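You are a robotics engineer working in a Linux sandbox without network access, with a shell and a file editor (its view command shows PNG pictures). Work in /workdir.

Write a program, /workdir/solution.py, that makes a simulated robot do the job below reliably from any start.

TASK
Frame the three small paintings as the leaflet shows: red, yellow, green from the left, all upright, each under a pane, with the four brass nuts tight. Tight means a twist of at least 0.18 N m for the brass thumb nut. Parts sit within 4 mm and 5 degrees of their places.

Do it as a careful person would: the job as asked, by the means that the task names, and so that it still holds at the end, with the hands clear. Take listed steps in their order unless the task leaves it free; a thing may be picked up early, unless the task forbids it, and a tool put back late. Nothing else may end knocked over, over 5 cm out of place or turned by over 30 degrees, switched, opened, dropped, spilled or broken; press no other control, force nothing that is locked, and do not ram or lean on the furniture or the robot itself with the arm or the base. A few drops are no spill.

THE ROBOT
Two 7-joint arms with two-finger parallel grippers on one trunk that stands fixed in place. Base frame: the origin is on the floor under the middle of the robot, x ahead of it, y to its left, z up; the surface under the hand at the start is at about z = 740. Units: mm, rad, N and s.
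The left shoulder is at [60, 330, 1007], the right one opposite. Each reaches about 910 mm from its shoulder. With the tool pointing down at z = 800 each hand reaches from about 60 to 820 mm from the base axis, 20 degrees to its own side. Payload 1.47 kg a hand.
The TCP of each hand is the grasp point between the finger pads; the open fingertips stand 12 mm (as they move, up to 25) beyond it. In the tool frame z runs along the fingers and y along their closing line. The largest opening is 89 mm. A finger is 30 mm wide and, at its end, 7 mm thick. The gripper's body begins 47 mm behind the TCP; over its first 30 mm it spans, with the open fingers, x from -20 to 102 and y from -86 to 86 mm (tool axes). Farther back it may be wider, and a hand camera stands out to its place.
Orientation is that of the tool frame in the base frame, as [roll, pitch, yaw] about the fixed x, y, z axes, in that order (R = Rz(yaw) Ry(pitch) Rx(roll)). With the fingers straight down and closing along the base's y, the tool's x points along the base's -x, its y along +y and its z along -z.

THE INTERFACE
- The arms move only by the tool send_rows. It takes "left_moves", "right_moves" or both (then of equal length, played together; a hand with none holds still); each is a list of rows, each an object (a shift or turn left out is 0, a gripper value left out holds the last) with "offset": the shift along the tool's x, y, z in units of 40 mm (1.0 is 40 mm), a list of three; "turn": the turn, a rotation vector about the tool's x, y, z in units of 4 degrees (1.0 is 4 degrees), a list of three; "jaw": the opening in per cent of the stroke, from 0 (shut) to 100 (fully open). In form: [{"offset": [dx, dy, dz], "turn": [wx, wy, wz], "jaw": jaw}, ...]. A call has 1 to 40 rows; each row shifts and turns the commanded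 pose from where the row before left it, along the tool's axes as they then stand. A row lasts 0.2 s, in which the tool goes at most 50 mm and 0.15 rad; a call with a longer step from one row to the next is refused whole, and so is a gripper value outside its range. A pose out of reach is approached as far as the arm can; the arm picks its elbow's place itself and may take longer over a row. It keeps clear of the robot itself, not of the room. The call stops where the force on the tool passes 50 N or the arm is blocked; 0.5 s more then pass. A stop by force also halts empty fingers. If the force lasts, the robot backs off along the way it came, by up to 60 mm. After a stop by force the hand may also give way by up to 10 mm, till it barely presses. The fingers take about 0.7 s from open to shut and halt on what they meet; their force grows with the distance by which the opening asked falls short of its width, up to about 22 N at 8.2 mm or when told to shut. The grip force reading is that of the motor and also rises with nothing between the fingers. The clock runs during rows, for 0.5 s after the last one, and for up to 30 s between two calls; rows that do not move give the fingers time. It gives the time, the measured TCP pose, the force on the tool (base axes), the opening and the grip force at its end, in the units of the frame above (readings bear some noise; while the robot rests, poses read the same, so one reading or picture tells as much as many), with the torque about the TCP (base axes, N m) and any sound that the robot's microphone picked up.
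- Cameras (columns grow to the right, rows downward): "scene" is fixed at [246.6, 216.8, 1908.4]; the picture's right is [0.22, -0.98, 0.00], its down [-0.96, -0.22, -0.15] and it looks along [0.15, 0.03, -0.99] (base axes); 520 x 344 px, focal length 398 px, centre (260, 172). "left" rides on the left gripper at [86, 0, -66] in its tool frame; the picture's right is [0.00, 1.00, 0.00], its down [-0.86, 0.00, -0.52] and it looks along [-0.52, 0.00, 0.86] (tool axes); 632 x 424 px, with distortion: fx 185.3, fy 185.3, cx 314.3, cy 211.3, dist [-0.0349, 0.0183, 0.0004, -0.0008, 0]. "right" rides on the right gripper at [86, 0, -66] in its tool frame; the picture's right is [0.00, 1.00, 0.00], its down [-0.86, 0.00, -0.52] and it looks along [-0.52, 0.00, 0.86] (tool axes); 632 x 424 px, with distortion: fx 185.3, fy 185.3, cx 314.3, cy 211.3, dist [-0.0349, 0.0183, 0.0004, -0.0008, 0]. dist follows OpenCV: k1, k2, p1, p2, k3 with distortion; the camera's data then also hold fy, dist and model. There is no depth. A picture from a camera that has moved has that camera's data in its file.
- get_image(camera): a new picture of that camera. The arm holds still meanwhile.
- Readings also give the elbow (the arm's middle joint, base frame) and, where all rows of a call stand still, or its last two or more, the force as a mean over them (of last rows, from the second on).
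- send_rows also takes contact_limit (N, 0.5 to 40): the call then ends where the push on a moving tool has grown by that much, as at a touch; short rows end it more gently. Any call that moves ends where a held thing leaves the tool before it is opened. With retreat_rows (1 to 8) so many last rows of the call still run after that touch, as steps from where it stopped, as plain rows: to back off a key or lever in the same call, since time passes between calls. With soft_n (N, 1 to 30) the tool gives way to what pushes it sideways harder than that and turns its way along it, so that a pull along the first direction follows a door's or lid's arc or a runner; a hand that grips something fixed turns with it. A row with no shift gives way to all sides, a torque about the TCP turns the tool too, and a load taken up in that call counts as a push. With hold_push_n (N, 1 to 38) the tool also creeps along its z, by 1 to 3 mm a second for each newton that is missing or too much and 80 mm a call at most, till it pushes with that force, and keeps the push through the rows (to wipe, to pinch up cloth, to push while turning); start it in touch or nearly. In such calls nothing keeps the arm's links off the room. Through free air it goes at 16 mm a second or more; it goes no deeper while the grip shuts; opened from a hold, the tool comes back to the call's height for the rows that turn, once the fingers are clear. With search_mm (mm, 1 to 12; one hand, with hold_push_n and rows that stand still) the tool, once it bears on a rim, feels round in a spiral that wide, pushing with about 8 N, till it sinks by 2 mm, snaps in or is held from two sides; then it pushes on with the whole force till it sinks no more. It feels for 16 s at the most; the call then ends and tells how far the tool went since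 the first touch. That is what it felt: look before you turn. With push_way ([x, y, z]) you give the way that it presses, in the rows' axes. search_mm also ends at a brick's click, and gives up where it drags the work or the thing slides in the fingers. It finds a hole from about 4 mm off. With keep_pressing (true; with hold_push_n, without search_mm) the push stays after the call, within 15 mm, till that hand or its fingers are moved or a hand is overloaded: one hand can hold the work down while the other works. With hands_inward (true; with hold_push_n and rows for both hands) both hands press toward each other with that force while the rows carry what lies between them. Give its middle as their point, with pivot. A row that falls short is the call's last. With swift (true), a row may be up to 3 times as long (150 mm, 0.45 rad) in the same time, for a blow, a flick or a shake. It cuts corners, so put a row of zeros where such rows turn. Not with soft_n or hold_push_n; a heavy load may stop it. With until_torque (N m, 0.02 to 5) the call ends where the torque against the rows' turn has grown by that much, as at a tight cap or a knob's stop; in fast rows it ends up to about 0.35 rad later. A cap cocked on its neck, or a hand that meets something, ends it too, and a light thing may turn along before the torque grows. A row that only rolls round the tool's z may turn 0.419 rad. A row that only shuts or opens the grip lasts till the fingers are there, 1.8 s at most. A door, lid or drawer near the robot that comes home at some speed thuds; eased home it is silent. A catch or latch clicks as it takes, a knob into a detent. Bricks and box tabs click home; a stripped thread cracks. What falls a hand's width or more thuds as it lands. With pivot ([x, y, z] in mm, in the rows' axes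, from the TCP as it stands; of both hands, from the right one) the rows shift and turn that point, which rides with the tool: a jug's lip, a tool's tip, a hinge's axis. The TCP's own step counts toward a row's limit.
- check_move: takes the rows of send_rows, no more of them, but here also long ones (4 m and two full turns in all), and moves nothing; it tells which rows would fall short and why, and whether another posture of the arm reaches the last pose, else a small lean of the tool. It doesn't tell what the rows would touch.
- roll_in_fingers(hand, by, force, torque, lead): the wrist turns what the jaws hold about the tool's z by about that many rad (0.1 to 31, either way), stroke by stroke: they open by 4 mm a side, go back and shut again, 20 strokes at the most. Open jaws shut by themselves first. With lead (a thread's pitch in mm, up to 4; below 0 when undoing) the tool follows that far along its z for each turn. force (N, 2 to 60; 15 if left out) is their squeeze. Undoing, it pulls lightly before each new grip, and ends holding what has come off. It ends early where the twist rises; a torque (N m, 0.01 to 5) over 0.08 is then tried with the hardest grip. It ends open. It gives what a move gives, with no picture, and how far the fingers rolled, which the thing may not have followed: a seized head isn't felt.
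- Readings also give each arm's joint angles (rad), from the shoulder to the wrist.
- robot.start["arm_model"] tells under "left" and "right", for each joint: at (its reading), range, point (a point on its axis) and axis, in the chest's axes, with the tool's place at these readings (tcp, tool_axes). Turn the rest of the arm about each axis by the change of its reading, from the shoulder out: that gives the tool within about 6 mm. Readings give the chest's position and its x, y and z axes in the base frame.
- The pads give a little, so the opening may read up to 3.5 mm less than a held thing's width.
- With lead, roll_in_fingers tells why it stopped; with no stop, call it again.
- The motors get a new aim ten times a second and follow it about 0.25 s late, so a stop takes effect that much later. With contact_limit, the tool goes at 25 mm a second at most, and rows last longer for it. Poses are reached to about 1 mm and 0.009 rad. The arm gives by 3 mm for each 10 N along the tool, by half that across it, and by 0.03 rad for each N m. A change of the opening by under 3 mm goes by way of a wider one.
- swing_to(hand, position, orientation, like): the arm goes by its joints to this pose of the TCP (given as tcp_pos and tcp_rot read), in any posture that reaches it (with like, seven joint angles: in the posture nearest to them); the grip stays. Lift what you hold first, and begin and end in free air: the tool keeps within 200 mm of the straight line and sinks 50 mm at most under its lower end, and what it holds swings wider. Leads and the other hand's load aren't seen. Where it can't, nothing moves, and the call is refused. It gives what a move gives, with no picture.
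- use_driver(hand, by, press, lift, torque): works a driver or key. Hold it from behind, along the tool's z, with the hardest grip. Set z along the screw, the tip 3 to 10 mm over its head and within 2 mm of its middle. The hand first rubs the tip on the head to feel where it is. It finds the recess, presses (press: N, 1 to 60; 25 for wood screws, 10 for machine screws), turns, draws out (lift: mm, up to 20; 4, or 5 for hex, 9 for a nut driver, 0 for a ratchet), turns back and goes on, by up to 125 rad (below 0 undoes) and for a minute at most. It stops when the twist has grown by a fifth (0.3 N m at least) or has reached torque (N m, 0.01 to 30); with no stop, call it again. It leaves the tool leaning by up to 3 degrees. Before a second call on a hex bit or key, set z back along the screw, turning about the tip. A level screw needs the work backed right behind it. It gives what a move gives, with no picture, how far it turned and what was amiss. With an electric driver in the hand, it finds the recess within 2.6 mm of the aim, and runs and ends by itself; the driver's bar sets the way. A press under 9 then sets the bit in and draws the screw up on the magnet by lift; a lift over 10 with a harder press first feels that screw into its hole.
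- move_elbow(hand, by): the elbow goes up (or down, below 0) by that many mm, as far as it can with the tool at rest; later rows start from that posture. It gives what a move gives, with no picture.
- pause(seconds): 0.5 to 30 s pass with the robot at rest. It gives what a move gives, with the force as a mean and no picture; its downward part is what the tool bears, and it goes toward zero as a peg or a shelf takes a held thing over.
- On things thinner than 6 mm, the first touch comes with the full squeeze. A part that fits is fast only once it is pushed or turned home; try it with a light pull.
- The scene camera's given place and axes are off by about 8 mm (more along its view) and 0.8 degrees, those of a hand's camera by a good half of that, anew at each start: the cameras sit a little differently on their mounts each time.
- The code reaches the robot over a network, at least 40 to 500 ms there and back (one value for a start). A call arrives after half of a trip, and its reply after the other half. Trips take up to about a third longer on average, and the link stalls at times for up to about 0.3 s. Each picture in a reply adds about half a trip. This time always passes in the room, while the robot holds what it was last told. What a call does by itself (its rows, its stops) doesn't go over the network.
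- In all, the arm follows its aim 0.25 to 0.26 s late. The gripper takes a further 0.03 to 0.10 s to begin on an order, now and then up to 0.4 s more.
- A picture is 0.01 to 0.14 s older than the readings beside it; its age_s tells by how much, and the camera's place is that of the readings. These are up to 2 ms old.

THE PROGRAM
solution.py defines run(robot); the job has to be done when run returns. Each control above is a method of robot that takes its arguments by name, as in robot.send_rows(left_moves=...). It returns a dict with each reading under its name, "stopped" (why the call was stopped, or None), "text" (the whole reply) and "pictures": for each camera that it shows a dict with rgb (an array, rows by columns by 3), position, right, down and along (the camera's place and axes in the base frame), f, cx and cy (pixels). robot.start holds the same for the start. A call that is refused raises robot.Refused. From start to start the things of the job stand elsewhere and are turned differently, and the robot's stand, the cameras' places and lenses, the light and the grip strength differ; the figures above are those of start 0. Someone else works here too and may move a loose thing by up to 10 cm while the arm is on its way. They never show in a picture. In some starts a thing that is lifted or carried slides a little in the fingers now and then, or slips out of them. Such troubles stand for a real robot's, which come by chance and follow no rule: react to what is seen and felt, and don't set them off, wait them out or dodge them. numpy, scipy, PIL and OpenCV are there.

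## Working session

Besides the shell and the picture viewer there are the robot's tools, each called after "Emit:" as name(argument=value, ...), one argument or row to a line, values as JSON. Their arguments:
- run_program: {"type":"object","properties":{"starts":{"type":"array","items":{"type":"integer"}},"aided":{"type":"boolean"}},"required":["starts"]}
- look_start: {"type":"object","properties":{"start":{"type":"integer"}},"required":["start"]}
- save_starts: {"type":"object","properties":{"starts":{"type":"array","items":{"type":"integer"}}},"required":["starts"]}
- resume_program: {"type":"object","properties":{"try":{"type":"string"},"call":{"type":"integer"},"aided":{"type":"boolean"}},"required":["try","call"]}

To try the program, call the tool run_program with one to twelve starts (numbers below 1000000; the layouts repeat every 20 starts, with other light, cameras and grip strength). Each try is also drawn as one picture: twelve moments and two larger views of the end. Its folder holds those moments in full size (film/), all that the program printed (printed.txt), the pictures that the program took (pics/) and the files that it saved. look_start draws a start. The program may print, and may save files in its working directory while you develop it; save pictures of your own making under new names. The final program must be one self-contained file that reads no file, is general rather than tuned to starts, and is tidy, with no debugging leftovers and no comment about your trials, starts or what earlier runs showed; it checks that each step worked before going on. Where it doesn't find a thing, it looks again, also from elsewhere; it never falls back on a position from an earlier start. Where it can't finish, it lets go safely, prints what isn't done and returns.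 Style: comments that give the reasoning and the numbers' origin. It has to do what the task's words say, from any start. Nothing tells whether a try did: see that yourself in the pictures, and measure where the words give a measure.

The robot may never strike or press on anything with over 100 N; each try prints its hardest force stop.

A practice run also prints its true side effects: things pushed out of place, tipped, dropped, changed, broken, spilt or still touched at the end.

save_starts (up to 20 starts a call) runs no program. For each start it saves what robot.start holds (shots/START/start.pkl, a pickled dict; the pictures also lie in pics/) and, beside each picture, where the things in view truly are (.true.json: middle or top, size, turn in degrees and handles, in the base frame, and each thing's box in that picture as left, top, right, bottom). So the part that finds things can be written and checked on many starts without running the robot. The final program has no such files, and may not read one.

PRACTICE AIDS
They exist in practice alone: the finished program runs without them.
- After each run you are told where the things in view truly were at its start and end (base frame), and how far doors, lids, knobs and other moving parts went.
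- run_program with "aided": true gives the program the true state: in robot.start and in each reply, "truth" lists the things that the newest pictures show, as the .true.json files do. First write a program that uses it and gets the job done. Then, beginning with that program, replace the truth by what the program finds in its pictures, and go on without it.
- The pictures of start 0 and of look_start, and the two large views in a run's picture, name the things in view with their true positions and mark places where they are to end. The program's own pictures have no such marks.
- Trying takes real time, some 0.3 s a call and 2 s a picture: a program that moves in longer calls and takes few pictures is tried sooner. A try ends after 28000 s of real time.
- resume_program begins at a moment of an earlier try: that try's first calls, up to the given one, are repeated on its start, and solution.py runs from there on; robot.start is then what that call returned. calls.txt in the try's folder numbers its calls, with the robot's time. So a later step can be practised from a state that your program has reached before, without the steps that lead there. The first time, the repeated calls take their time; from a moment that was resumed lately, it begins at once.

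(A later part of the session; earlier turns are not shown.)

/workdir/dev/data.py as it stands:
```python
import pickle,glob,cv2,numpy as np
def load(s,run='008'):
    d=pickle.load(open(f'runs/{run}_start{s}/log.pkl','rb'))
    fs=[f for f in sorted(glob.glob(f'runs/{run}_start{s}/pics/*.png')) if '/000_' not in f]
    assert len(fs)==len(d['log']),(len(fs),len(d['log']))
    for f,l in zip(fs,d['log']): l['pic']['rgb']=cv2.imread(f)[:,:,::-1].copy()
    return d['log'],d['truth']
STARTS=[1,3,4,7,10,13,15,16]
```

```bash
cd /workdir && cat dev/off.py dev/lg.py dev/ed.py dev/hook.py dev/torture.py dev/tr.py dev/build.py
```

```text
# offline replay of inspect on logged picture pairs
exec(open('dev/lg.py').read())
class R0:
    start={'chest position':[0,0,1007]}
ALL=[s for step in STEPS for s in step]; BY={s.name:s for s in SH.values()}
def job_of(L,cams):
    j=Job(R0()); j.map_table([L[n]['view'] for n in (1,2,3,4)]); return j
def state(j,l):
    r=j.room; r.frame,r.leaflet=l['frame'],l['leaflet']
    r.filled=[s for s in ALL if any(n==s.shape.name and np.allclose(p,s.pose) for n,p in l['filled'])]
    r.loose=[Part(BY[n],p,a) for (n,p),a in zip(l['loose'],l.get('astray',[False]*99))]
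def err(shape,w,l):
    ts=[t for t in l['truth'] if SH.get(t['name']) is shape]
    if not ts: return 'no truth'
    c=(w@shape.middle)[:3,3]; t=min(ts,key=lambda t:np.linalg.norm(c-t['centre']))
    return 'E %s yaw %.1f lean %.0f/%d z %d'%((c-t['centre']).round(1),0 if shape is NUT else (yaw_of(w)-t['yaw']+90)%180-90,lean_of(w),t['tilt'],t['centre'][2])
def replay(j,L,n,shape,near,drop=60):
    state(j,L[n]); r=j.room; V=[L[n]['view'],L[n+1]['view']]
    r.loose=[p for p in r.loose if p.shape is not shape or apart(p.pose,near)>drop]
    part=Part(shape,near); part.falls_from(near); t0=time.time()
    g=[(s,w) for s,w in j.guesses(part,V,part.pose[:3,3],shape.size.max()/2+130) if s>.25][:3]
    out=[]
    for s,w in g+[(0,part.pose)]:
        f=j.recognise(part,V,w)
        out.append(f)
        if f and shape in PAINTINGS: print('    share %.2f'%colour_share(shape,f.pose,V))
        print('    guess %.2f %s'%(s,w[:2,3].round()),'->', 'None' if f is None else 'sup %.2f n %d %s'%(f.support,f.count,err(shape,f.pose,L[n])))
    print('   %.1f s'%(time.time()-t0)); return out,V
exec(open('dev/vt.py').read())
import pickle,glob,os
from PIL import Image
class FixCam(Camera):
    offset=property(lambda s:s.off,lambda s,v:None)
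def log_of(run,s):
    d=glob.glob(f'runs/{run}_start{s}')[0]
    L=pickle.load(open(d+'/log.pkl','rb'))
    fs=[f for f in sorted(glob.glob(d+'/pics/*.png'),key=lambda f:int(os.path.basename(f).split('_')[0])) if not os.path.basename(f).startswith('000_') and 'scene' not in f]
    last={}
    for l in L: last[l['side']]=l
    cams={}
    for side,l in last.items():
        c=FixCam(); c.correction=l['corr']; c.off=l['off']; cams[side]=c
    class Lazy(dict):
        def __missing__(s,k):
            if k=='view':
                s['view']=View(dict(s['pic'],rgb=np.array(Image.open(s['file']).convert('RGB'))),cams[s['side']],s['tool'],s['width']); return s['view']
            raise KeyError(k)
    out=[None]
    for k,(l,f) in enumerate(zip(L,fs)):
        assert l['side'] in f,(k,f)
        l=Lazy(l); l['file']=f; l['n']=k+1; out.append(l)
    return out,cams
def true_of(l,name): return [t for t in l['truth'] if t['name']==name]
def sub(f,a,b,n=1):
    s=open(f).read(); assert s.count(a)>=1,(f,a); open(f,'w').write(s.replace(a,b) if n==0 else s.replace(a,b,n))
def between(f,a,b,new):
    s=open(f).read(); i=s.index(a); j=s.index(b,i+1) if b else len(s); open(f,'w').write(s[:i]+new+s[j:])
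A,B,C,D,E,F,G,H=['src/%s.py'%n for n in 'a_geo b_shapes c_vision d_search e_hand f_room g_scout h_job'.split()]; K='dev/hook.py'


# ======================= development hook (not part of the final program) =======================
import pickle, time, traceback, sys, functools
np.set_printoptions(precision=2, suppress=True, linewidth=220)
LOG = []; TRUTH = {}; STATE = dict(job=None, depth=0, stack=[], troubles=0); LIMIT = 3000; TROUBLES = 6
NAMES = {'frame back': FRAME, 'window mount': MOUNT, 'acrylic pane': PANE, 'brass thumb nut': NUT, 'short frame rail': SHORT_RAIL,
         'long frame rail': LONG_RAIL, **{p.name: p for p in PAINTINGS}}
OUT = []
def say(*a):
    job = STATE['job']; t = max(h.reply['clock'] for h in job.hands) if job else 0
    OUT.append('%6.1f ' % t + '  ' * len(STATE['stack']) + ' '.join(str(x) for x in a))
def P(w): return '(%.1f %.1f %.1f y%.1f t%.1f)' % (*w[:3, 3], yaw_of(w), lean_of(w))
def vs(shape, w):
    ts = [t for t in (LOG[-1]['truth'] or []) if NAMES.get(t['name']) is shape] if LOG else []
    if not ts: return ''
    c = apply(w, (25 if shape is FRAME else shape.size[2] / 2) * UP); t = min(ts, key=lambda t: np.linalg.norm(c - t['centre']))
    m = 360 if shape in PAINTINGS else 180
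    return 'TRUE-ERR %s yaw %.1f tilt %d' % ((c - t['centre']).round(1), 0 if shape is NUT else (yaw_of(w) - t['yaw'] + m / 2) % m - m / 2, t['tilt'])
def safely(f, *a):
    try: return f(*a)
    except Exception as e: return 'HOOK ERROR %r' % e
def wrap(cls, name, before=None, after=None):
    f = getattr(cls, name)
    @functools.wraps(f)
    def g(self, *a, **k):
        if before: say(name, safely(before, self, *a))
        STATE['stack'].append(name)
        try: r = f(self, *a, **k)
        except Trouble as e:
            if not hasattr(e, 'told'): e.told = say('TROUBLE', e); STATE['troubles'] += 1
            raise
        finally: STATE['stack'].pop()
        if after:
            m = safely(after, self, r, *a)
            if m is not None: say(name, '->', m)
        return r
    setattr(cls, name, g)
def _view(self):
    if self.reply['clock'] > LIMIT or STATE['troubles'] > TROUBLES: raise KeyboardInterrupt('dev limit')
    r = self.robot.get_image(camera=self.side); pic = r['pictures'][self.side]
    v = View(pic, self.camera, self.tool(), self.read('width')); job = STATE['job']
    LOG.append(dict(side=self.side, pic={k: x for k, x in pic.items() if k != 'rgb'}, tool=self.tool(), width=self.read('width'), truth=r.get('truth'),
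                    stack=list(STATE['stack']), corr=self.camera.correction.copy(), off=self.camera.offset, frame=job.room.frame,
                    held=(self.part.shape.name, self.held.copy()) if self.part else None, filled=[(s.shape.name, s.pose) for s in job.room.filled],
                    loose=[(p.shape.name, p.pose) for p in job.room.loose], astray=[p.astray for p in job.room.loose], leaflet=job.room.leaflet))
    v.number = len(LOG)
    return v
Hand.view = _view
_refine = refine
def refine(fits, views, radii=(6, 4, 2.5, 1.5, 1.0), camera=None):
    f = _refine(fits, views, radii, camera)
    if STATE['stack'] and STATE['stack'][-1] in ('pick', 'track_frame', 'locate_frame'):
        d = inverse(f.start) @ f.pose
        say('fit', f.edges[0].material, '#', [v.number for v in views], 'sup %.2f n %d' % (f.support, f.count), 'moved', d[:3, 3], turn_of(d), ' '.join('%d/%d' % (g.count, g.seen) for g in fits[1:]))
    return f
_measure = measure
def measure(part, views, guess, screens):
    f = _measure(part, views, guess, screens); say('measure' + '*' * part.astray + ' #', [v.number for v in views], P(f.pose), 'sup %.2f n %d' % (f.support, f.count), vs(part.shape, f.pose)); return f
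_mh = measure_held
def measure_held(shape, view, held, screens):
    f = _mh(shape, view, held, screens); d = inverse(view.tool) @ f.pose @ inverse(held)
    say('held #', view.number, 'sup %.2f n %d' % (f.support, f.count), 'moved', (inverse(view.tool) @ f.pose)[:3, 3] - held[:3, 3], turn_of(d)); return f
_send = Hand.send
def send(self, rows, **o):
    try: return _send(self, rows, **o)
    finally:
        j = self.read('joint angles'); st = self.reply['stopped']
        extra = [l for l in self.reply['text'].split('\n') if any(w in l for w in ('sound', 'hear', 'leant', 'short'))]
        if (st and 'as much as was asked' not in st) or extra or abs(j[6]) > 2.85 and self.reply['clock'] > 15: say('!!', self.side, st, extra, j, P(self.tool() @ DOWN))
Hand.send = send
_align = Hand.align
def align(self, goal, points, *a, **k):
    t = self.reply['clock']; _align(self, goal, points, *a, **k); e = inverse(goal) @ self.tool()
    say('align %.1fs' % (self.reply['clock'] - t), 'miss %.2f' % np.linalg.norm(apply(goal, points) - apply(self.tool(), points), axis=1).max(), e[:3, 3], turn_of(e))
Hand.align = align
wrap(Hand, 'feel', after=lambda s, r, way, force: 'left %.1f of %.1f tips %.1f part %s F %s T %s %s' % (r, np.linalg.norm(way), s.tips(), (s.tool() @ s.held)[:3, 3].round(1) if s.part else '', s.read('wrist_force'), s.read('torque'), 'stop' if s.reply['stopped'] else ''))
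wrap(Hand, 'jaw', after=lambda s, r, w: '%.0f: w %.1f f %.0f tips %.1f F %s' % (w, s.read('width'), s.read('gripper_force'), s.tips(), s.read('wrist_force')))
wrap(Job, 'calibrate', lambda s, h, b: h.side, lambda s, r, h, b: '%s %s %s %s' % (h.camera.correction[:3, 3], turn_of(h.camera.correction), P(s.room.frame), vs(FRAME, s.room.frame)))
wrap(Job, 'feel_height', None, lambda s, r, h, v: '%s %s %s' % (h.camera.correction[:3, 3], P(s.room.frame), vs(FRAME, s.room.frame)))
wrap(Job, 'survey', None, lambda s, r: 'leaflet %s ' % P(s.room.leaflet) + ' '.join(p.shape.name[:5] + P(p.pose) for p in s.room.loose))
wrap(Job, 'track_frame', None, lambda s, r, *a, **k: '%s %s %s' % (r, P(s.room.frame), vs(FRAME, s.room.frame)))
wrap(Hand, 'untwist', lambda s: '%s %s' % (s.side, s.read('joint angles')), lambda s, r: s.read('joint angles')[2] if s.twist() > 8 else None)
wrap(Job, 'search_frame', lambda s, h: h.side)
wrap(Job, 'locate_frame', lambda s, h: h.side)
wrap(Job, 'inspect', lambda s, h, p, *a: '%s %s %s' % (h.side, p.shape.name, P(p.pose)), lambda s, r, *a: None if r else 'NOT FOUND')
wrap(Job, 'search', lambda s, sh, near: sh.name)
wrap(Job, 'fill', lambda s, p, seat: '===== %s %s' % (p.shape.name, seat.pose[:3, 3]))
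wrap(Job, 'pick', lambda s, p, m: '%s cost %.1f grip %s goal %s %s j %s' % (m.hand.side, m.cost, P(m.grip.tool @ DOWN), P(m.goal), 'seat' if m.seat else 'RELAY', m.grip.width))
wrap(Job, 'set_down', lambda s, h, w: P(w), lambda s, r, h, w: h.read('joint angles') if lean_of(w) > 10 else None)
wrap(Job, 'sight', None, lambda s, r, h, placed: '%s %s elbow %s' % (P(h.tool() @ h.held), vs(h.part.shape, h.tool() @ h.held), h.read('elbow')))
wrap(Job, 'insert', lambda s, *a: '')
wrap(Job, 'touch', None, lambda s, r, *a: '%.1f' % r)
wrap(Job, 'squeeze', lambda s, seat, axis: axis)
wrap(Job, 'catch_thread', None, lambda s, r, *a: r)
wrap(Job, 'bed_down', None, lambda s, r, *a: None if r else 'NOT DOWN')
wrap(Job, 'tighten', lambda s, *a: '')
wrap(Job, 'reach_for_stud', lambda s, seat, h: '===== again %s' % seat.pose[:3, 3])
wrap(Room, 'frame_shift', None, lambda s, r: '%s blocking %s' % (r[0], [p.shape.name for p in r[2]]))
_run = run
_init = Job.__init__
def __init(self, robot): _init(self, robot); STATE['job'] = self
Job.__init__ = __init
class Spy:
    def __init__(s, r): s.r = r
    def __getattr__(s, n): return getattr(s.r, n)
    def roll_in_fingers(s, **k):
        r = s.r.roll_in_fingers(**k); h = k['hand']
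        say('roll', k['by'], r['stopped'], r.get('fingers rolled'), r.get('strokes'), r[h + '_tcp_pos'], r[h + '_joint angles'][6], r[h + '_width'],
            [l for l in r['text'].split('\n') if not l.startswith(('left_', 'right_', 'chest', 'clock', 'stopped', 'fingers', 'strokes', 'truth'))][:6])
        return r
def run(robot):
    t0 = time.time()
    try: _run(Spy(robot))
    except BaseException: say(traceback.format_exc()); print(traceback.format_exc()[-300:])
    finally:
        say('END real %.0f s' % (time.time() - t0)); print(OUT[-1])
        open('trace.txt', 'w').write('\n'.join(OUT) + '\n'); pickle.dump(LOG, open('log.pkl', 'wb'))
# ---- injected troubles (dev only) ----
import random
TROUBLES = 30
RNG = random.Random(0); T = dict(armed=0, p={}, left=0, hang=0.0)
_send2 = Hand.send
def send2(self, rows, **o):
    if self.part and T['armed'] and not o and len(rows) >= 3 and apply(self.tool(), self.outline())[:, 2].min() > TABLE + 60:
        T['armed'] -= 1
        if not T['armed']:
            k = RNG.randrange(max(1, len(rows) - 2)); rows = [dict(r) for r in rows[:k + 3]] + [{}, {}]
            rows[k].update(jaw_row(self.grip_width + 10)); rows = rows + [jaw_row(0)]
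            say('INJECT DROP row', k)
    return _send2(self, rows, **o)
Hand.send = send2
_pick2 = Job.pick
def pick2(self, part, move):
    T['armed'] = 0
    _pick2(self, part, move)
    if T['left'] and not part.is_upset() and RNG.random() < T['p'].get(part.shape.name.split()[-1], 0):
        T['left'] -= 1; T['armed'] = RNG.choice((1, 1, 2)) if move.seat else 1
Job.pick = pick2
_release = Hand.release
def release2(self):
    if 'insert' in STATE['stack'] and self.part.shape.holds is PLATE_HOLDS and RNG.random() < T['hang']:
        f = STATE['job'].room.frame; d = RNG.choice([(RNG.choice((-1, 1)) * RNG.uniform(1.5, 7), 0), (0, RNG.choice((-1, 1)) * RNG.uniform(1.5, 3.5)), (2, 2), (-2, -2)])
        say('INJECT HANG', d); up = pose(3 * UP) @ self.tool(); self.follow([up, pose(f[:3, :3] @ (*d, 0)) @ up @ pose(yaw=RNG.uniform(-2, 2))])
    _release(self)
Hand.release = release2
def toss(self, part):
    room = self.room
    self.find_again(part, Move(np.inf)); move = room.by_way_of_table(part, None); self.pick(part, move); hand = move.hand
    place = move.goal[:3, 3]; yaw = hand.bearing(tool_pose(place, 0)) + 180
    if part.shape is NUT: tool = pose(place + (RNG.uniform(30, 70)) * UP, yaw) @ pose(tilt=(0, RNG.uniform(42, 55), 0)) @ tool_pose((0, 0, 23), 0)
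    else: tool = pose(25 * UP) @ move.goal @ pose(tilt=(RNG.choice((-1, 1)) * 52, 0, 0)) @ inverse(hand.held)
    say('TOSS', P(tool @ DOWN)); self.travel(hand, tool); hand.release(); hand.back_off(25); part.falls_from(part.pose)
def edge_drop(self, part):
    room = self.room
    self.find_again(part, Move(np.inf))
    grips = [Move(room.grip_cost(h, part, part.pose, g), h, g) for h in self.hands for g in grips_of(part.shape) if g.seats]
    move = cheapest(grips)
    if np.isinf(move.cost): return
    for _ in range(300):
        k, axis, turn = RNG.choice((-1, 1)), RNG.choice((0, 0, 1)), RNG.choice((0, 90, 180, 270))
        out = RNG.uniform(3, 20)
        at = (k * (145 + out), RNG.uniform(-50, 50), 62) if axis == 0 else (RNG.uniform(-140, 140), k * (72 + out), 62)
        goal = room.frame @ pose(at, turn + RNG.uniform(-15, 15))
        if room.pose_cost(move.hand, goal @ move.grip.tool, 52) < 3 and all(clearance(corners(goal @ pose((0, 0, -55)), part.shape.solid), p.pose, p.shape.solid) > 15 for p in room.loose if p is not part): break
    else: return
    move.goal = goal; self.pick(part, move); hand = move.hand
    say('EDGE', at); self.travel(hand, goal @ inverse(hand.held)); hand.release(); hand.back_off(25); part.falls_from(part.pose)
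def upright(self, shape):
    room = self.room
    for _ in range(5):
        part = min((p for p in room.loose if p.shape is shape), key=lambda p: not p.astray)
        self.find_again(part, room.plan(part, STEPS[3][0]))
        if not part.is_upset(): part.astray = False; return
        move = room.plan(part, STEPS[3][0]); self.pick(part, move); self.set_down(move.hand, move.goal)
def do(self):
    RNG.seed(round(sum(self.robot.start['left_tcp_pos']) * 10)); mode = pick_mode(self); say('MODE', mode); print('MODE', mode)
    room = self.room
    if mode == 'full':
        T.update(p=dict(painting=.2, pane=.25, mount=.3, rail=.25, nut=.3), left=3); return _do(self)
    self.persist(self.survey)
    if mode == 'plates':
        T.update(p=dict(painting=.45, pane=.45), left=5, hang=.6)
        for step in STEPS[:2]:
            for _ in step: self.persist(self.fill_one, step)
    if mode == 'edge':
        T.update(hang=.35)
        for step in STEPS[:2]:
            for _ in step:
                part, seat = self.choose([seat for seat in step if seat not in room.filled])
                self.persist(edge_drop, self, part); self.persist(self.fill_one, step)
    if mode == 'nuts':
        def tighten(hand, seat):
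            hand.reply = self.robot.roll_in_fingers(hand=hand.side, by=4.0, lead=1.0, torque=TIGHT); hand.view()
        self.tighten = tighten
        seats = sorted(STEPS[-1], key=lambda s: cheapest(room.seat_costs(s, room.frame)).cost)
        for k, seat in enumerate(seats[:3]):
            if k < 2: self.persist(lambda: toss(self, min((p for p in room.loose if p.shape is NUT), key=lambda p: apart(p.pose, pose((450, -200, 0))))))
            self.persist(lambda: self.fill(*self.choose([seat]))); room.filled.remove(seat)
            if k == 1:
                self.persist(lambda: toss(self, next(p for p in room.loose if p.shape is SHORT_RAIL))); self.persist(upright, self, SHORT_RAIL)
_do = Job.do; Job.do = do
def pick_mode(self): return RNG.choice(MODES)
import sys,re,glob
# tr.py run start [from to] [regex to keep | -regex to drop]
run,s=sys.argv[1:3]; a=sys.argv[3:]
t0,t1=(float(a[0]),float(a[1])) if len(a)>1 else (0,1e9); pat=a[-1] if len(a)%2 else '-align|fit dark|insert $|bed_down $'
out=[];last=None
for l in open(f'runs/{run}_start{s}/trace.txt'):
    try: t=float(l[:7])
    except: pass
    if not t0<=t<=t1: continue
    if pat[0]=='-' and re.search(pat[1:],l.rstrip('\n')) or pat[0]!='-' and not re.search(pat,l): continue
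    l=re.sub(r' +',' ',l.strip()).replace('TRUE-ERR','E').replace('hand out of reach, approached as far as the arm can','OOR').replace(' (1 is at the shoulder)','').replace(' painting','').replace(' t0.0','').replace(' tilt 0','')
    l=re.sub(r' T \[.*?\]','',l); key=re.sub(r'[-\d.]+','',l)
    if key==last and '!!' in l: continue
    last=key; out.append(l[:190])
n=70
print('\n'.join(out[:n])); 
if len(out)>n: print('...',len(out)-n,'more')
import glob,sys
def source(): return '\n\n'.join(open(f).read() for f in sorted(glob.glob('/workdir/src/*.py')))
if __name__=='__main__':
    s=source()
    if 'final' not in sys.argv:
        s+=open('/workdir/dev/hook.py').read()
        if any('MODES' in a for a in sys.argv): s+=open('/workdir/dev/torture.py').read()
        s+=''.join('\n'+a for a in sys.argv[1:])+'\n'
    compile(s,'s','exec'); open('/workdir/solution.py','w').write(s)
```

```bash
cd /workdir && cat dev/o1.py dev/o2.py dev/o3.py dev/mock.py; ls runs | tail -30
```

```text
exec(open('dev/off.py').read())
# every inspect pair that shows a displaced part (tilted, or on the frame and not seated)
for run,s in [a.split('/') for a in sys.argv[1:]]:
    L,cams=log_of(run,s); j=job_of(L,cams); n=10; done=[]
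    while n<len(L)-1:
        a,b=L[n],L[n+1]
        if a['stack'][-1]==b['stack'][-1]=='inspect' and a['side']==b['side']:
            mid=(a['tool'][:3,3]+b['tool'][:3,3])/2
            for t in a['truth']:
                sh=SH.get(t['name'])
                if sh in (None,FRAME) or np.linalg.norm(mid[:2]-t['centre'][:2])>90+sh.size.max()/4: continue
                w=tpose(t); onf=clearance([t['centre']],a['frame'],box(300,150,0,70))<=0
                seated=any(x.shape is sh and np.linalg.norm((a['frame']@x.pose@sh.middle)[:3,3]-t['centre'])<2.5 for x in ALL) or t['centre'][2]<764 and onf and t['tilt']<2
                key=(t['name'],tuple(t['centre']))
                if (t['tilt']>4 or onf) and not seated and done.count(key)<(2 if sh is NUT else 1):
                    done.append(key); print(run,s,'#',n,t['name'],t['centre'],'tilt',t['tilt'],'on frame' if onf else '')
                    replay(j,L,n,sh,pose((*(mid[:2]*.4+np.array(t['centre'][:2])*.6),0),t['yaw']+25))
            n+=1
        n+=1
exec(open('dev/off.py').read())
# phantoms: look for a part where there is none; stage as in the real job
import random; random.seed(1)
for run,s in [a.split('/') for a in sys.argv[1:]]:
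    L,cams=log_of(run,s); j=job_of(L,cams); n=10; pairs=[]
    while n<len(L)-1:
        a,b=L[n],L[n+1]
        if a['stack'][-1]==b['stack'][-1] in('inspect','locate_frame') and a['side']==b['side']: pairs.append(n); n+=1
        n+=1
    for sh,lo,hi in ((PANE,3,6),(PANE,3,6),(PANE,0,3),(SHORT_RAIL,7,9),(LONG_RAIL,9,11),(NUT,11,15),(NUT,11,15)):
        ns=[n for n in pairs if lo<=len(L[n]['filled'])<hi]
        if not ns: continue
        n=random.choice(ns); l=L[n]; state(j,l); V=[l['view'],L[n+1]['view']]; mid=(l['tool'][:3,3]+L[n+1]['tool'][:3,3])/2
        part=Part(sh,None); part.falls_from(pose(mid,30)); t0=time.time()
        g=[(q,w) for q,w in j.guesses(part,V,part.pose[:3,3],sh.size.max()/2+130) if q>.25][:3]
        out=[(q,j.recognise(part,V,w)) for q,w in g+[(0,part.pose)]]
        print(s,n,sh.name,'%.0fs'%(time.time()-t0),' '.join('%.2f'%q for q,_ in out),*['\n      sup %.2f n %d %s %s'%(f.support,f.count,f.pose[:3,3].round(),err(sh,f.pose,l)) for q,f in out if f])
exec(open('dev/off.py').read())
# regression: the ordinary close looks
R={}
for run,s in [a.split('/') for a in sys.argv[1:]]:
    L,cams=log_of(run,s); j=job_of(L,cams); n=10
    while n<len(L)-1:
        a,b=L[n],L[n+1]
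        if a['stack'][-1]==b['stack'][-1]=='inspect' and a['side']==b['side'] and 'search' not in a['stack']:
            state(j,a); r=j.room; mid=pose((a['tool'][:3,3]+b['tool'][:3,3])/2); V=[a['view'],b['view']]
            step=next(st for st in STEPS if any(x not in r.filled for x in st))
            ps=[p for p in r.loose if any(p.shape is x.shape for x in step)]
            def aim(p):
                t=tool_pose(p.pose[:3,3],yaw_of(a['tool']@DOWN)); return t@pose((relative(t,corners(p.pose,p.shape.solid))[:,0].max()*.45-45,0,0))
            p=min(ps,key=lambda p:apart(aim(p),mid)); ts=[t for t in a['truth'] if SH.get(t['name']) is p.shape]
            if ts and apart(aim(p),mid)<50:
                c=(p.pose@p.shape.middle)[:3,3]; t=min(ts,key=lambda t:np.linalg.norm(c-t['centre'])); d=np.linalg.norm(c-t['centre'])
                if d<15:
                    f=j.recognise(p,V,p.pose); e=99 if f is None else np.linalg.norm((f.pose@p.shape.middle)[:3,3]-t['centre'])
                    R.setdefault(p.shape.name.split()[-1],[]).append((f.support,f.count,e) if f else (0,0,99))
                    if e>2: 
                        m=measure(p,V,p.pose,[]); print(s,n,p.shape.name,'start off %.0f'%d,t['centre'],t['tilt'],f and '%.2f %d %s'%(f.support,f.count,err(p.shape,f.pose,a)),'| unscreened %.2f %d'%(m.support,m.count),err(p.shape,m.pose,a))
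            n+=1
        n+=1
for k,r in R.items(): r=np.array(r); print(k,len(r),*[np.percentile(r[:,i],[5,25,50,95]) for i in range(3)])
# a kinematic stand-in: no pictures, no physics; catches programming errors and tries the planner
exec(open('dev/lg.py').read())
import time
class Mock:
    class Refused(Exception): pass
    def __init__(s):
        s.T={'left':tool_pose((410,215,1040),0),'right':tool_pose((420,-200,1080),0)}; s.w={'left':88.7,'right':88.7}; s.grip=33; s.start=s.reply(); s.floor=lambda T:0
    def reply(s,stopped=None):
        r={'stopped':stopped,'chest position':[0,0,1007],'clock':0,'text':''}
        for h in s.T:
            r[h+'_tcp_pos']=s.T[h][:3,3].tolist(); r[h+'_tcp_rot']=Rotation.from_matrix(s.T[h][:3,:3]).as_euler('xyz').tolist(); r[h+'_width']=s.w[h]
            r[h+'_joint angles']=[0]*7
        return r
    def send_rows(s,left_moves=None,right_moves=None,contact_limit=None,hold_push_n=None):
        h='left' if left_moves else 'right'
        for row in left_moves or right_moves:
            o,t=np.array(row.get('offset',(0,0,0)))*40,np.array(row.get('turn',(0,0,0)))*4
            assert np.linalg.norm(o)<=50 and np.linalg.norm(t)<=8.6,(o,t)
            s.T[h]=s.T[h]@pose(o,tilt=t)
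            if 'jaw' in row: s.w[h]=max(row['jaw']*.887,s.grip if row['jaw']==0 else 0)
            if contact_limit and s.T[h][2,3]-fingertip(s.w[h])<s.floor(s.w[h]):
                s.T[h][2,3]=s.floor(s.w[h])+fingertip(s.w[h]); return s.reply('touch')
        return s.reply()
    def roll_in_fingers(s,hand,**k): s.w[hand]=38; return s.reply('the twist at the wrist rose to the torque asked for')
class MJ(Job):
    def inspect(s,hand,part,tool=None):
        s.look_from_both_sides(hand,part.shape,part.pose,tool); s.robot.floor=lambda w:0; return True
    def sight(s,hand,placed): 
        if hand.part.shape is NUT: s.robot.floor=lambda w:740+49+14-10.5
    def locate_frame(s,hand): s.robot.floor=lambda w:0
    def pick(s,part,move):
        print('   pick',part.shape.name,move.hand.side,'%.1f'%move.cost,'lean %.0f'%lean_of(move.grip.tool@DOWN),'w',move.grip.width,'seat' if move.seat else 'RELAY',move.goal[:2,3].round()); s.robot.grip=move.grip.width; Job.pick(s,part,move)
    def touch(s,hand,where,headroom=7):
        s.robot.floor=lambda w:where[2,3]-.3; r=Job.touch(s,hand,where,headroom); s.robot.floor=lambda w:0
        if hand.stretch(hand.tool())>REACH or abs(hand.wrist(hand.tool()))>WRIST_RANGE: print('   TOUCH OUT OF REACH',hand.stretch(hand.tool()),hand.wrist(hand.tool()))
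        return r
    def survey(s): pass
    def catch_thread(s,hand): Job.catch_thread(s,hand); return True
Hand.view=lambda s:None
_refine=refine
def refine(fits,views,*a,**k):
    if views[0] is None: fits[0].support=1; return fits[0]
    return _refine(fits,views,*a,**k)
for s in map(int,sys.argv[2:]):
    t0=time.time(); L,cams=log_of(sys.argv[1],s); V=[L[n]['view'] for n in (1,2,3,4)]
    j=MJ(Mock()); j.map_table(V); l=L[14]; r=j.room; r.frame=l['frame']; r.leaflet=l['leaflet']
    T={(t['name'],tuple(t['centre'])):t for n in (1,2,3,4) for t in L[n]['truth']}.values()
    r.loose=[Part(SH[t['name']],tpose(t)) for t in T if t['name'] in SH and t['name']!='frame back']
    print('==',s,len(r.loose)); j.do(); j.finish(); print(len(r.filled),'filled %.0f s'%(time.time()-t0))
print([ (e.material,len(e.point)) for e in r.landmarks()])
018_start3
018_start5
018_start6
018_start8
018_start9
019_start0
019_start12
019_start13
019_start14
019_start15
019_start2
019_start4
019_start5
019_start6
019_start7
019_start8
019_start9
021_start24
022_start20
022_start21
022_start22
022_start24
022_start25
022_start27
022_start28
022_start32
022_start33
022_start35
022_start36
022_start39
```

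```bash
cd /workdir && python dev/tr.py 022 35 0 5000 'TROUBLE|INJECT|=====|NOT|search|pick|MODE|END|Stopped' | cut -c1-170 | head -70
```

```text
0.0 MODE full
82.6 fill ===== green [82. 0. 14.]
118.6 pick left cost 0.0 grip (0.0 0.0 24.8 y-90.0) goal (569.8 158.2 753.9 y-91.6) seat j 52
160.1 fill ===== red [-82. 0. 14.]
167.3 pick left cost 0.3 grip (0.0 -10.0 24.8 y-90.0) goal (574.6 321.7 753.9 y-91.7) seat j 52
211.8 fill ===== yellow [ 0. 0. 14.]
231.7 pick right cost 12.0 grip (0.0 0.0 24.8 y-90.0) goal (634.7 12.1 754.0 y-90.3) RELAY j 52
281.9 pick left cost 0.0 grip (0.0 0.0 24.8 y-90.0) goal (571.5 239.8 753.9 y-91.7) seat j 52
327.6 fill ===== pane [82. 0. 20.]
340.0 pick right cost 0.6 grip (0.0 -20.0 22.8 y-90.0) goal (569.5 157.6 759.9 y-91.7) seat j 52
385.3 fill ===== pane [-82. 0. 20.]
400.0 pick right cost 14.6 grip (0.0 20.0 22.8 y90.0) goal (633.7 11.4 754.1 y89.7) RELAY j 52
448.4 pick left cost 0.0 grip (0.0 0.0 22.8 y90.0) goal (574.1 322.3 759.9 y88.5) seat j 52
497.1 fill ===== pane [ 0. 0. 20.]
508.6 pick left cost 17.9 grip (0.0 14.0 22.4 y90.0 t10.0) goal (633.7 11.4 754.1 y89.7) RELAY j 52
531.0 INJECT DROP row 0
533.9 TROUBLE the pane slipped out of the left hand
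533.9 fill ===== pane [ 0. 0. 20.]
560.7 pick left cost 17.0 grip (0.0 4.0 22.4 y90.0 t10.0) goal (633.7 11.4 754.1 y89.7) RELAY j 52
612.3 pick left cost 0.0 grip (0.0 0.0 22.8 y90.0) goal (571.6 239.8 759.9 y88.3) seat j 52
630.3 INJECT DROP row 3
634.1 TROUBLE the pane slipped out of the left hand
634.1 fill ===== pane [ 0. 0. 20.]
683.8 inspect -> NOT FOUND
683.8 search pane
845.5 inspect -> NOT FOUND
906.2 inspect -> NOT FOUND
946.2 TROUBLE a pane was not where it had been
946.2 fill ===== pane [ 0. 0. 20.]
990.7 bed_down -> NOT DOWN
1021.4 bed_down -> NOT DOWN
1068.9 inspect -> NOT FOUND
1068.9 search pane
1237.7 inspect -> NOT FOUND
1297.9 inspect -> NOT FOUND
1338.0 TROUBLE a pane was not where it had been
1338.0 fill ===== pane [ 0. 0. 20.]
1398.3 inspect -> NOT FOUND
1398.3 search pane
1567.1 inspect -> NOT FOUND
1624.1 inspect -> NOT FOUND
1682.0 inspect -> NOT FOUND
1702.5 inspect -> NOT FOUND
1723.7 inspect -> NOT FOUND
1737.8 inspect -> NOT FOUND
1795.1 inspect -> NOT FOUND
1854.5 inspect -> NOT FOUND
1854.5 TROUBLE no pane is to be found
1854.5 search pane
2008.4 fill ===== pane [ 0. 0. 20.]
2066.9 inspect -> NOT FOUND
2066.9 search pane
2231.8 TROUBLE a pane was not where it had been
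2231.8 fill ===== pane [ 0. 0. 20.]
2316.6 bed_down -> NOT DOWN
2344.2 pick left cost 0.0 grip (0.0 0.0 22.8 y90.0) goal (571.6 239.8 759.9 y88.3) seat j 52
2379.2 TROUBLE the fingers got no hold on the pane
2379.2 fill ===== pane [ 0. 0. 20.]
2424.0 inspect -> NOT FOUND
2424.0 search pane
2586.0 inspect -> NOT FOUND
2643.6 inspect -> NOT FOUND
2704.5 inspect -> NOT FOUND
2724.3 inspect -> NOT FOUND
2781.7 inspect -> NOT FOUND
2842.2 inspect -> NOT FOUND
2862.2 inspect -> NOT FOUND
2914.7 inspect -> NOT FOUND
2968.9 inspect -> NOT FOUND
3024.0 inspect -> NOT FOUND
```

```bash
cd /workdir && cat dev/vt.py; python dev/tr.py 022 25 0 5000 'TROUBLE|INJECT|EDGE|=====|NOT|search|pick|MODE|END|measure' | cut -c1-170 | head -50;  python dev/tr.py 022 39 0 5000 'TROUBLE|INJECT|EDGE|=====|NOT|search|pick|MODE|END|measure' | cut -c1-170 | head -40
```

```text
import sys,time; sys.path.insert(0,'dev')
from data import *; import build
exec(compile(build.source(),'sol','exec'))
np.set_printoptions(precision=2,suppress=True,linewidth=200)
SH={'frame back':FRAME,'window mount':MOUNT,'acrylic pane':PANE,'brass thumb nut':NUT,'short frame rail':SHORT_RAIL,'long frame rail':LONG_RAIL,**{p.name:p for p in PAINTINGS}}
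def toolpose(read,side):
    T=np.eye(4); T[:3,:3]=Rotation.from_euler('xyz',read[side+'_tcp_rot']).as_matrix(); T[:3,3]=read[side+'_tcp_pos']; return T
def views_of(s,run='008'):
    L,T=load(s,run); cams={'left':Camera(),'right':Camera()}
    for l in L: l['view']=View(l['pic'],cams[l['side']],toolpose(l['read'],l['side']),l['read'][l['side']+'_width'])
    return L,T,cams
def tpose(t):
    return pose((*t['centre'][:2],t['centre'][2]-t['size'][2]/2),t['yaw'])
def draw(view,fits,zoom=3,radius=1.5,crop=None):
    im=cv2.resize(view.lens['rgb'],None,fx=zoom,fy=zoom,interpolation=cv2.INTER_CUBIC); allp=[]
    for f in fits:
        for e in f.edges:
            P,n,q,ok=trace(view,e,f.pose,radius,f.screens)
            if not len(P): continue
            px=view.project(P); allp.append(px)
            for a,b,g,nn in zip(px,q,ok,n):
                c=(0,0,255) if not g else (0,255,0) if abs((a-b)@nn)<.7 else (255,0,255)
                cv2.circle(im,tuple((((a+.5)*zoom-.5)*16).astype(int).tolist()),20,c,-1,cv2.LINE_AA,4)
    if crop:
        c=(np.vstack(allp).mean(0)*zoom).astype(int) if allp else np.array([316,212])*zoom
        x=int(np.clip(c[0]-crop[0]//2,0,im.shape[1]-crop[0])); y=int(np.clip(c[1]-crop[1]//2,0,im.shape[0]-crop[1])); im=im[y:y+crop[1],x:x+crop[0]]
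    return im
def sheet(ims,n,name='t'):
    ims=list(ims)
    while len(ims)%n: ims.append(ims[0]*0)
    cv2.imwrite(f'view/{name}.png',np.vstack([np.hstack(ims[i:i+n]) for i in range(0,len(ims),n)])[:,:,::-1])
def desc(f): return '%s yaw %.2f tilt %s sup %.2f n %d'%(f.pose[:3,3],yaw_of(f.pose),tilt_of(f.pose)[:2],f.support,f.count)
def calib(L,T,cams,show=False):
    for side,names in(('left',('frame back','window mount')),('right',[p.name for p in PAINTINGS])):
        V=[l['view'] for l in L if l['side']==side and l['name'] in('cal','survey')]
        ts=[t for t in T if t['name'] in names]
        F=[Fit(SH[t['name']].edges,tpose(t),LEVEL) for t in ts]; t0=time.time()
        refine(F,V,(8,6,4,2.5,1.5,1,1),cams[side])
        if show:
            print(side,cams[side].correction[:3,3],turn_of(cams[side].correction),'%.1fs'%(time.time()-t0))
            for f,t in zip(F,ts): print('    ',t['name'][:6],f.pose[:3,3]-tpose(t)[:3,3],'%.2f'%((yaw_of(f.pose)-t['yaw']+180)%360-180),'%.2f'%f.support,f.count)
0.0 MODE edge
94.4 measure # [13, 14] (585.1 -175.0 754.1 y-89.9 t0.4) sup 1.00 n 144 E [ 0.1 -0. 0.1] yaw 0.1
94.4 pick right cost 0.0 grip (0.0 0.0 24.8 y-90.0) goal (407.3 165.2 802.1 y-46.6) RELAY j 52
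107.5 EDGE (-152.28329195886482, -46.370458475419426, 62)
111.1 !! right stopped in row 8 (right hand): the held thing left the tool; the commanded pose is now the measured one [] [0.771, 0.463, 0.031, 1.817, -0.009, 0.86, 0.243
123.1 measure* # [16, 17] (451.2 64.1 753.1 y-68.4 t17.3) sup 1.00 n 144 E [-0.3 0.3 -0. ] yaw -1.4 tilt 17
123.1 measure* # [16, 17] (459.3 76.2 770.8 y16.8 t32.8) sup 0.41 n 59 E [ 8.6 11.6 17.3] yaw 83.8 tilt 17
123.1 measure* # [16, 17] (451.2 64.1 753.1 y-68.4 t17.3) sup 1.00 n 144 E [-0.3 0.3 -0. ] yaw -1.4 tilt 17
123.1 pick left cost 0.0 grip (0.0 0.0 24.8 y-90.0) goal (694.5 53.4 802.1 y-121.3) RELAY j 52
144.2 EDGE (150.78853654582628, 9.843399606402258, 62)
152.5 fill ===== red [-82. 0. 14.]
156.8 measure* # [19, 20] (698.3 51.6 758.9 y58.4 t29.6) sup 1.00 n 144 E [-0.5 -0.1 0.5] yaw -179.6 tilt 30
156.8 measure* # [19, 20] (698.3 51.6 758.9 y-121.6 t29.6) sup 1.00 n 144 E [-0.5 -0.1 0.5] yaw 0.4 tilt 30
188.0 TROUBLE no hand can bring the red to its place
188.0 fill ===== red [-82. 0. 14.]
198.6 measure* # [25, 26] (699.1 50.8 755.3 y-22.3 t49.0) sup 0.54 n 39 E [-2.2 -2.2 -3.7] yaw 99.7 tilt 30
198.6 measure* # [25, 26] (698.8 66.8 771.3 y-29.9 t16.9) sup 0.42 n 61 E [-0.6 15.2 13.1] yaw 92.1 tilt 30
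198.6 measure* # [25, 26] (697.9 51.8 758.9 y-122.0 t30.3) sup 0.99 n 143 E [-0.8 -0. 0.5] yaw 0.0 tilt 30
233.3 TROUBLE no hand can bring the red to its place
233.3 fill ===== red [-82. 0. 14.]
243.8 measure* # [31, 32] (698.1 51.2 756.7 y-22.5 t49.1) sup 0.56 n 40 E [-3. -1.7 -2.4] yaw 99.5 tilt 30
243.8 measure* # [31, 32] (696.4 54.9 772.7 y-22.3 t49.2) sup 0.54 n 39 E [-4.8 1.9 13.6] yaw 99.7 tilt 30
243.8 measure* # [31, 32] (697.9 52.1 758.8 y-121.9 t30.3) sup 0.99 n 142 E [-0.8 0.2 0.4] yaw 0.1 tilt 30
278.4 TROUBLE no hand can bring the red to its place
278.4 fill ===== red [-82. 0. 14.]
288.9 measure* # [37, 38] (698.6 50.6 752.9 y-22.8 t48.3) sup 0.54 n 39 E [-2.5 -2.3 -6.1] yaw 99.2 tilt 30
288.9 measure* # [37, 38] (700.1 66.8 773.8 y-28.9 t12.4) sup 0.42 n 61 E [ 0.4 15.3 15.7] yaw 93.1 tilt 30
288.9 measure* # [37, 38] (698.0 52.0 759.2 y-121.9 t30.4) sup 0.98 n 141 E [-0.7 0.2 0.8] yaw 0.1 tilt 30
324.1 TROUBLE no hand can bring the red to its place
324.1 fill ===== red [-82. 0. 14.]
334.8 measure* # [43, 44] (697.9 51.5 755.6 y-23.2 t48.4) sup 0.54 n 39 E [-3.2 -1.4 -3.4] yaw 98.8 tilt 30
334.8 measure* # [43, 44] (698.7 67.2 771.4 y-29.9 t17.4) sup 0.42 n 61 E [-0.6 15.6 13.2] yaw 92.1 tilt 30
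334.8 measure* # [43, 44] (698.0 52.0 758.8 y-121.9 t30.3) sup 0.99 n 143 E [-0.8 0.2 0.4] yaw 0.1 tilt 30
369.8 TROUBLE no hand can bring the red to its place
369.8 fill ===== red [-82. 0. 14.]
380.4 measure* # [49, 50] (698.5 50.6 754.9 y-22.6 t49.5) sup 0.54 n 39 E [-2.7 -2.4 -4.2] yaw 99.4 tilt 30
380.4 measure* # [49, 50] (699.2 66.7 770.9 y-29.9 t16.7) sup 0.42 n 60 E [-0.2 15.1 12.7] yaw 92.1 tilt 30
380.4 measure* # [49, 50] (698.2 51.8 758.9 y-121.8 t30.3) sup 0.99 n 142 E [-0.6 -0. 0.5] yaw 0.2 tilt 30
415.7 TROUBLE no hand can bring the red to its place
415.7 fill ===== red [-82. 0. 14.]
426.3 measure* # [55, 56] (697.9 51.8 760.7 y-22.5 t49.6) sup 0.53 n 38 E [-3.3 -1.1 1.6] yaw 99.5 tilt 30
426.3 measure* # [55, 56] (699.4 66.7 770.4 y-29.8 t16.2) sup 0.42 n 60 E [-0.1 15.1 12.3] yaw 92.2 tilt 30
426.3 measure* # [55, 56] (698.2 52.0 758.8 y-121.9 t30.2) sup 0.99 n 143 E [-0.5 0.1 0.4] yaw 0.1 tilt 30
461.2 TROUBLE no hand can bring the red to its place
461.2 fill ===== red [-82. 0. 14.]
471.8 measure* # [61, 62] (698.9 51.8 758.3 y-23.0 t48.9) sup 0.54 n 39 E [-2.3 -1.1 -0.7] yaw 99.0 tilt 30
471.8 measure* # [61, 62] (699.5 66.3 770.4 y-29.9 t15.8) sup 0.41 n 59 E [ 0.1 14.7 12.3] yaw 92.1 tilt 30
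471.8 measure* # [61, 62] (698.3 51.7 758.7 y-121.9 t30.2) sup 0.99 n 143 E [-0.4 -0.1 0.3] yaw 0.1 tilt 30
507.6 TROUBLE no hand can bring the red to its place
512.1 END real 757 s
0.0 MODE edge
96.3 measure # [13, 14] (534.7 -174.9 754.2 y-90.5 t0.2) sup 0.87 n 125 E [-0.3 0.1 0.2] yaw -0.5
96.3 pick left cost 0.0 grip (0.0 0.0 24.8 y-90.0) goal (541.4 159.1 802.2 y-4.4) RELAY j 52
114.9 EDGE (-8.747328605721293, -83.8560434210259, 62)
125.2 fill ===== red [-82. 0. 14.]
133.1 measure* # [16, 17] (537.4 154.6 754.7 y-6.1 t33.9) sup 1.00 n 144 E [ 0.7 -0.2 0.2] yaw -0.1 tilt 33
133.1 measure* # [16, 17] (537.4 154.6 754.7 y-6.2 t33.9) sup 1.00 n 144 E [ 0.7 -0.2 0.2] yaw -0.2 tilt 33
133.1 measure* # [16, 17] (537.4 154.6 754.7 y-6.2 t33.9) sup 1.00 n 144 E [ 0.7 -0.2 0.2] yaw -0.2 tilt 33
133.1 pick left cost 7.3 grip (0.0 0.0 24.8 y-90.0) goal (633.0 222.4 754.2 y-96.5) seat j 52
155.3 TROUBLE the fingers got no hold on the red
155.3 fill ===== red [-82. 0. 14.]
164.9 measure* # [19, 20] (537.0 154.8 754.1 y-6.3 t33.4) sup 1.00 n 144 E [ 0.4 -0. -0.4] yaw -0.3 tilt 33
164.9 measure* # [19, 20] (537.0 154.8 754.1 y-6.3 t33.4) sup 1.00 n 144 E [ 0.4 -0.1 -0.4] yaw -0.3 tilt 33
164.9 measure* # [19, 20] (537.0 154.8 754.1 y-6.3 t33.4) sup 1.00 n 144 E [ 0.4 -0.1 -0.4] yaw -0.3 tilt 33
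164.9 pick left cost 13.0 grip (0.0 0.0 19.2 y180.0) goal (633.0 222.4 754.2 y-96.5) seat j 76
232.1 measure # [23, 24] (534.8 -87.9 754.3 y-90.5 t0.5) sup 0.95 n 137 E [-0.2 0.1 0.3] yaw -0.5
232.1 pick left cost 0.0 grip (0.0 0.0 24.8 y-90.0) goal (582.5 -6.9 802.3 y-95.7) RELAY j 52
250.9 EDGE (151.4994455361555, -24.378556701070398, 62)
257.3 fill ===== green [82. 0. 14.]
268.6 measure* # [26, 27] (575.8 -9.2 757.5 y86.4 t41.6) sup 1.00 n 144 E [-0.3 -0.2 -0.2] yaw 179.4 tilt 42
268.6 measure* # [26, 27] (575.8 -9.2 757.5 y-93.6 t41.5) sup 1.00 n 144 E [-0.3 -0.2 -0.2] yaw -0.6 tilt 42
268.6 pick right cost 20.3 grip (0.0 0.0 24.8 y-90.0) goal (614.2 59.5 754.3 y-96.2) seat j 52
293.7 TROUBLE the right hand met something on its way
293.7 fill ===== green [82. 0. 14.]
302.2 measure* # [29, 30] (576.2 -9.0 757.5 y-94.0 t41.7) sup 0.88 n 127 E [ 0.1 0. -0.3] yaw -1.0 tilt 42
302.2 measure* # [29, 30] (576.2 -9.0 757.5 y-94.0 t41.7) sup 0.88 n 127 E [ 0.1 0. -0.3] yaw -1.0 tilt 42
302.2 pick right cost 18.9 grip (0.0 0.0 24.8 y-90.0) goal (614.2 59.5 754.3 y-96.2) seat j 52
319.5 TROUBLE the right hand met something on its way
319.5 fill ===== green [82. 0. 14.]
328.1 measure* # [32, 33] (576.5 -9.3 757.8 y-94.0 t41.9) sup 0.90 n 129 E [ 0.3 -0.3 0.1] yaw -1.0 tilt 42
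328.1 measure* # [32, 33] (576.5 -9.3 757.8 y-94.0 t41.9) sup 0.89 n 128 E [ 0.3 -0.3 0.1] yaw -1.0 tilt 42
328.1 pick right cost 19.7 grip (0.0 0.0 24.8 y-90.0) goal (614.2 59.5 754.3 y-96.2) seat j 52
344.6 TROUBLE the right hand met something on its way
344.6 fill ===== green [82. 0. 14.]
353.6 measure* # [35, 36] (576.4 -9.2 757.7 y-94.0 t41.8) sup 0.90 n 129 E [ 0.2 -0.2 -0. ] yaw -1.0 tilt 42
353.6 measure* # [35, 36] (576.4 -9.2 757.7 y-94.0 t41.8) sup 0.90 n 129 E [ 0.2 -0.2 -0. ] yaw -1.0 tilt 42
353.6 pick right cost 20.1 grip (0.0 0.0 24.8 y-90.0) goal (614.2 59.5 754.3 y-96.2) seat j 52
372.4 TROUBLE the right hand met something on its way
372.4 fill ===== green [82. 0. 14.]
381.0 measure* # [38, 39] (576.4 -9.1 757.8 y-94.0 t41.9) sup 0.90 n 129 E [ 0.3 -0.1 0.1] yaw -1.0 tilt 42
```

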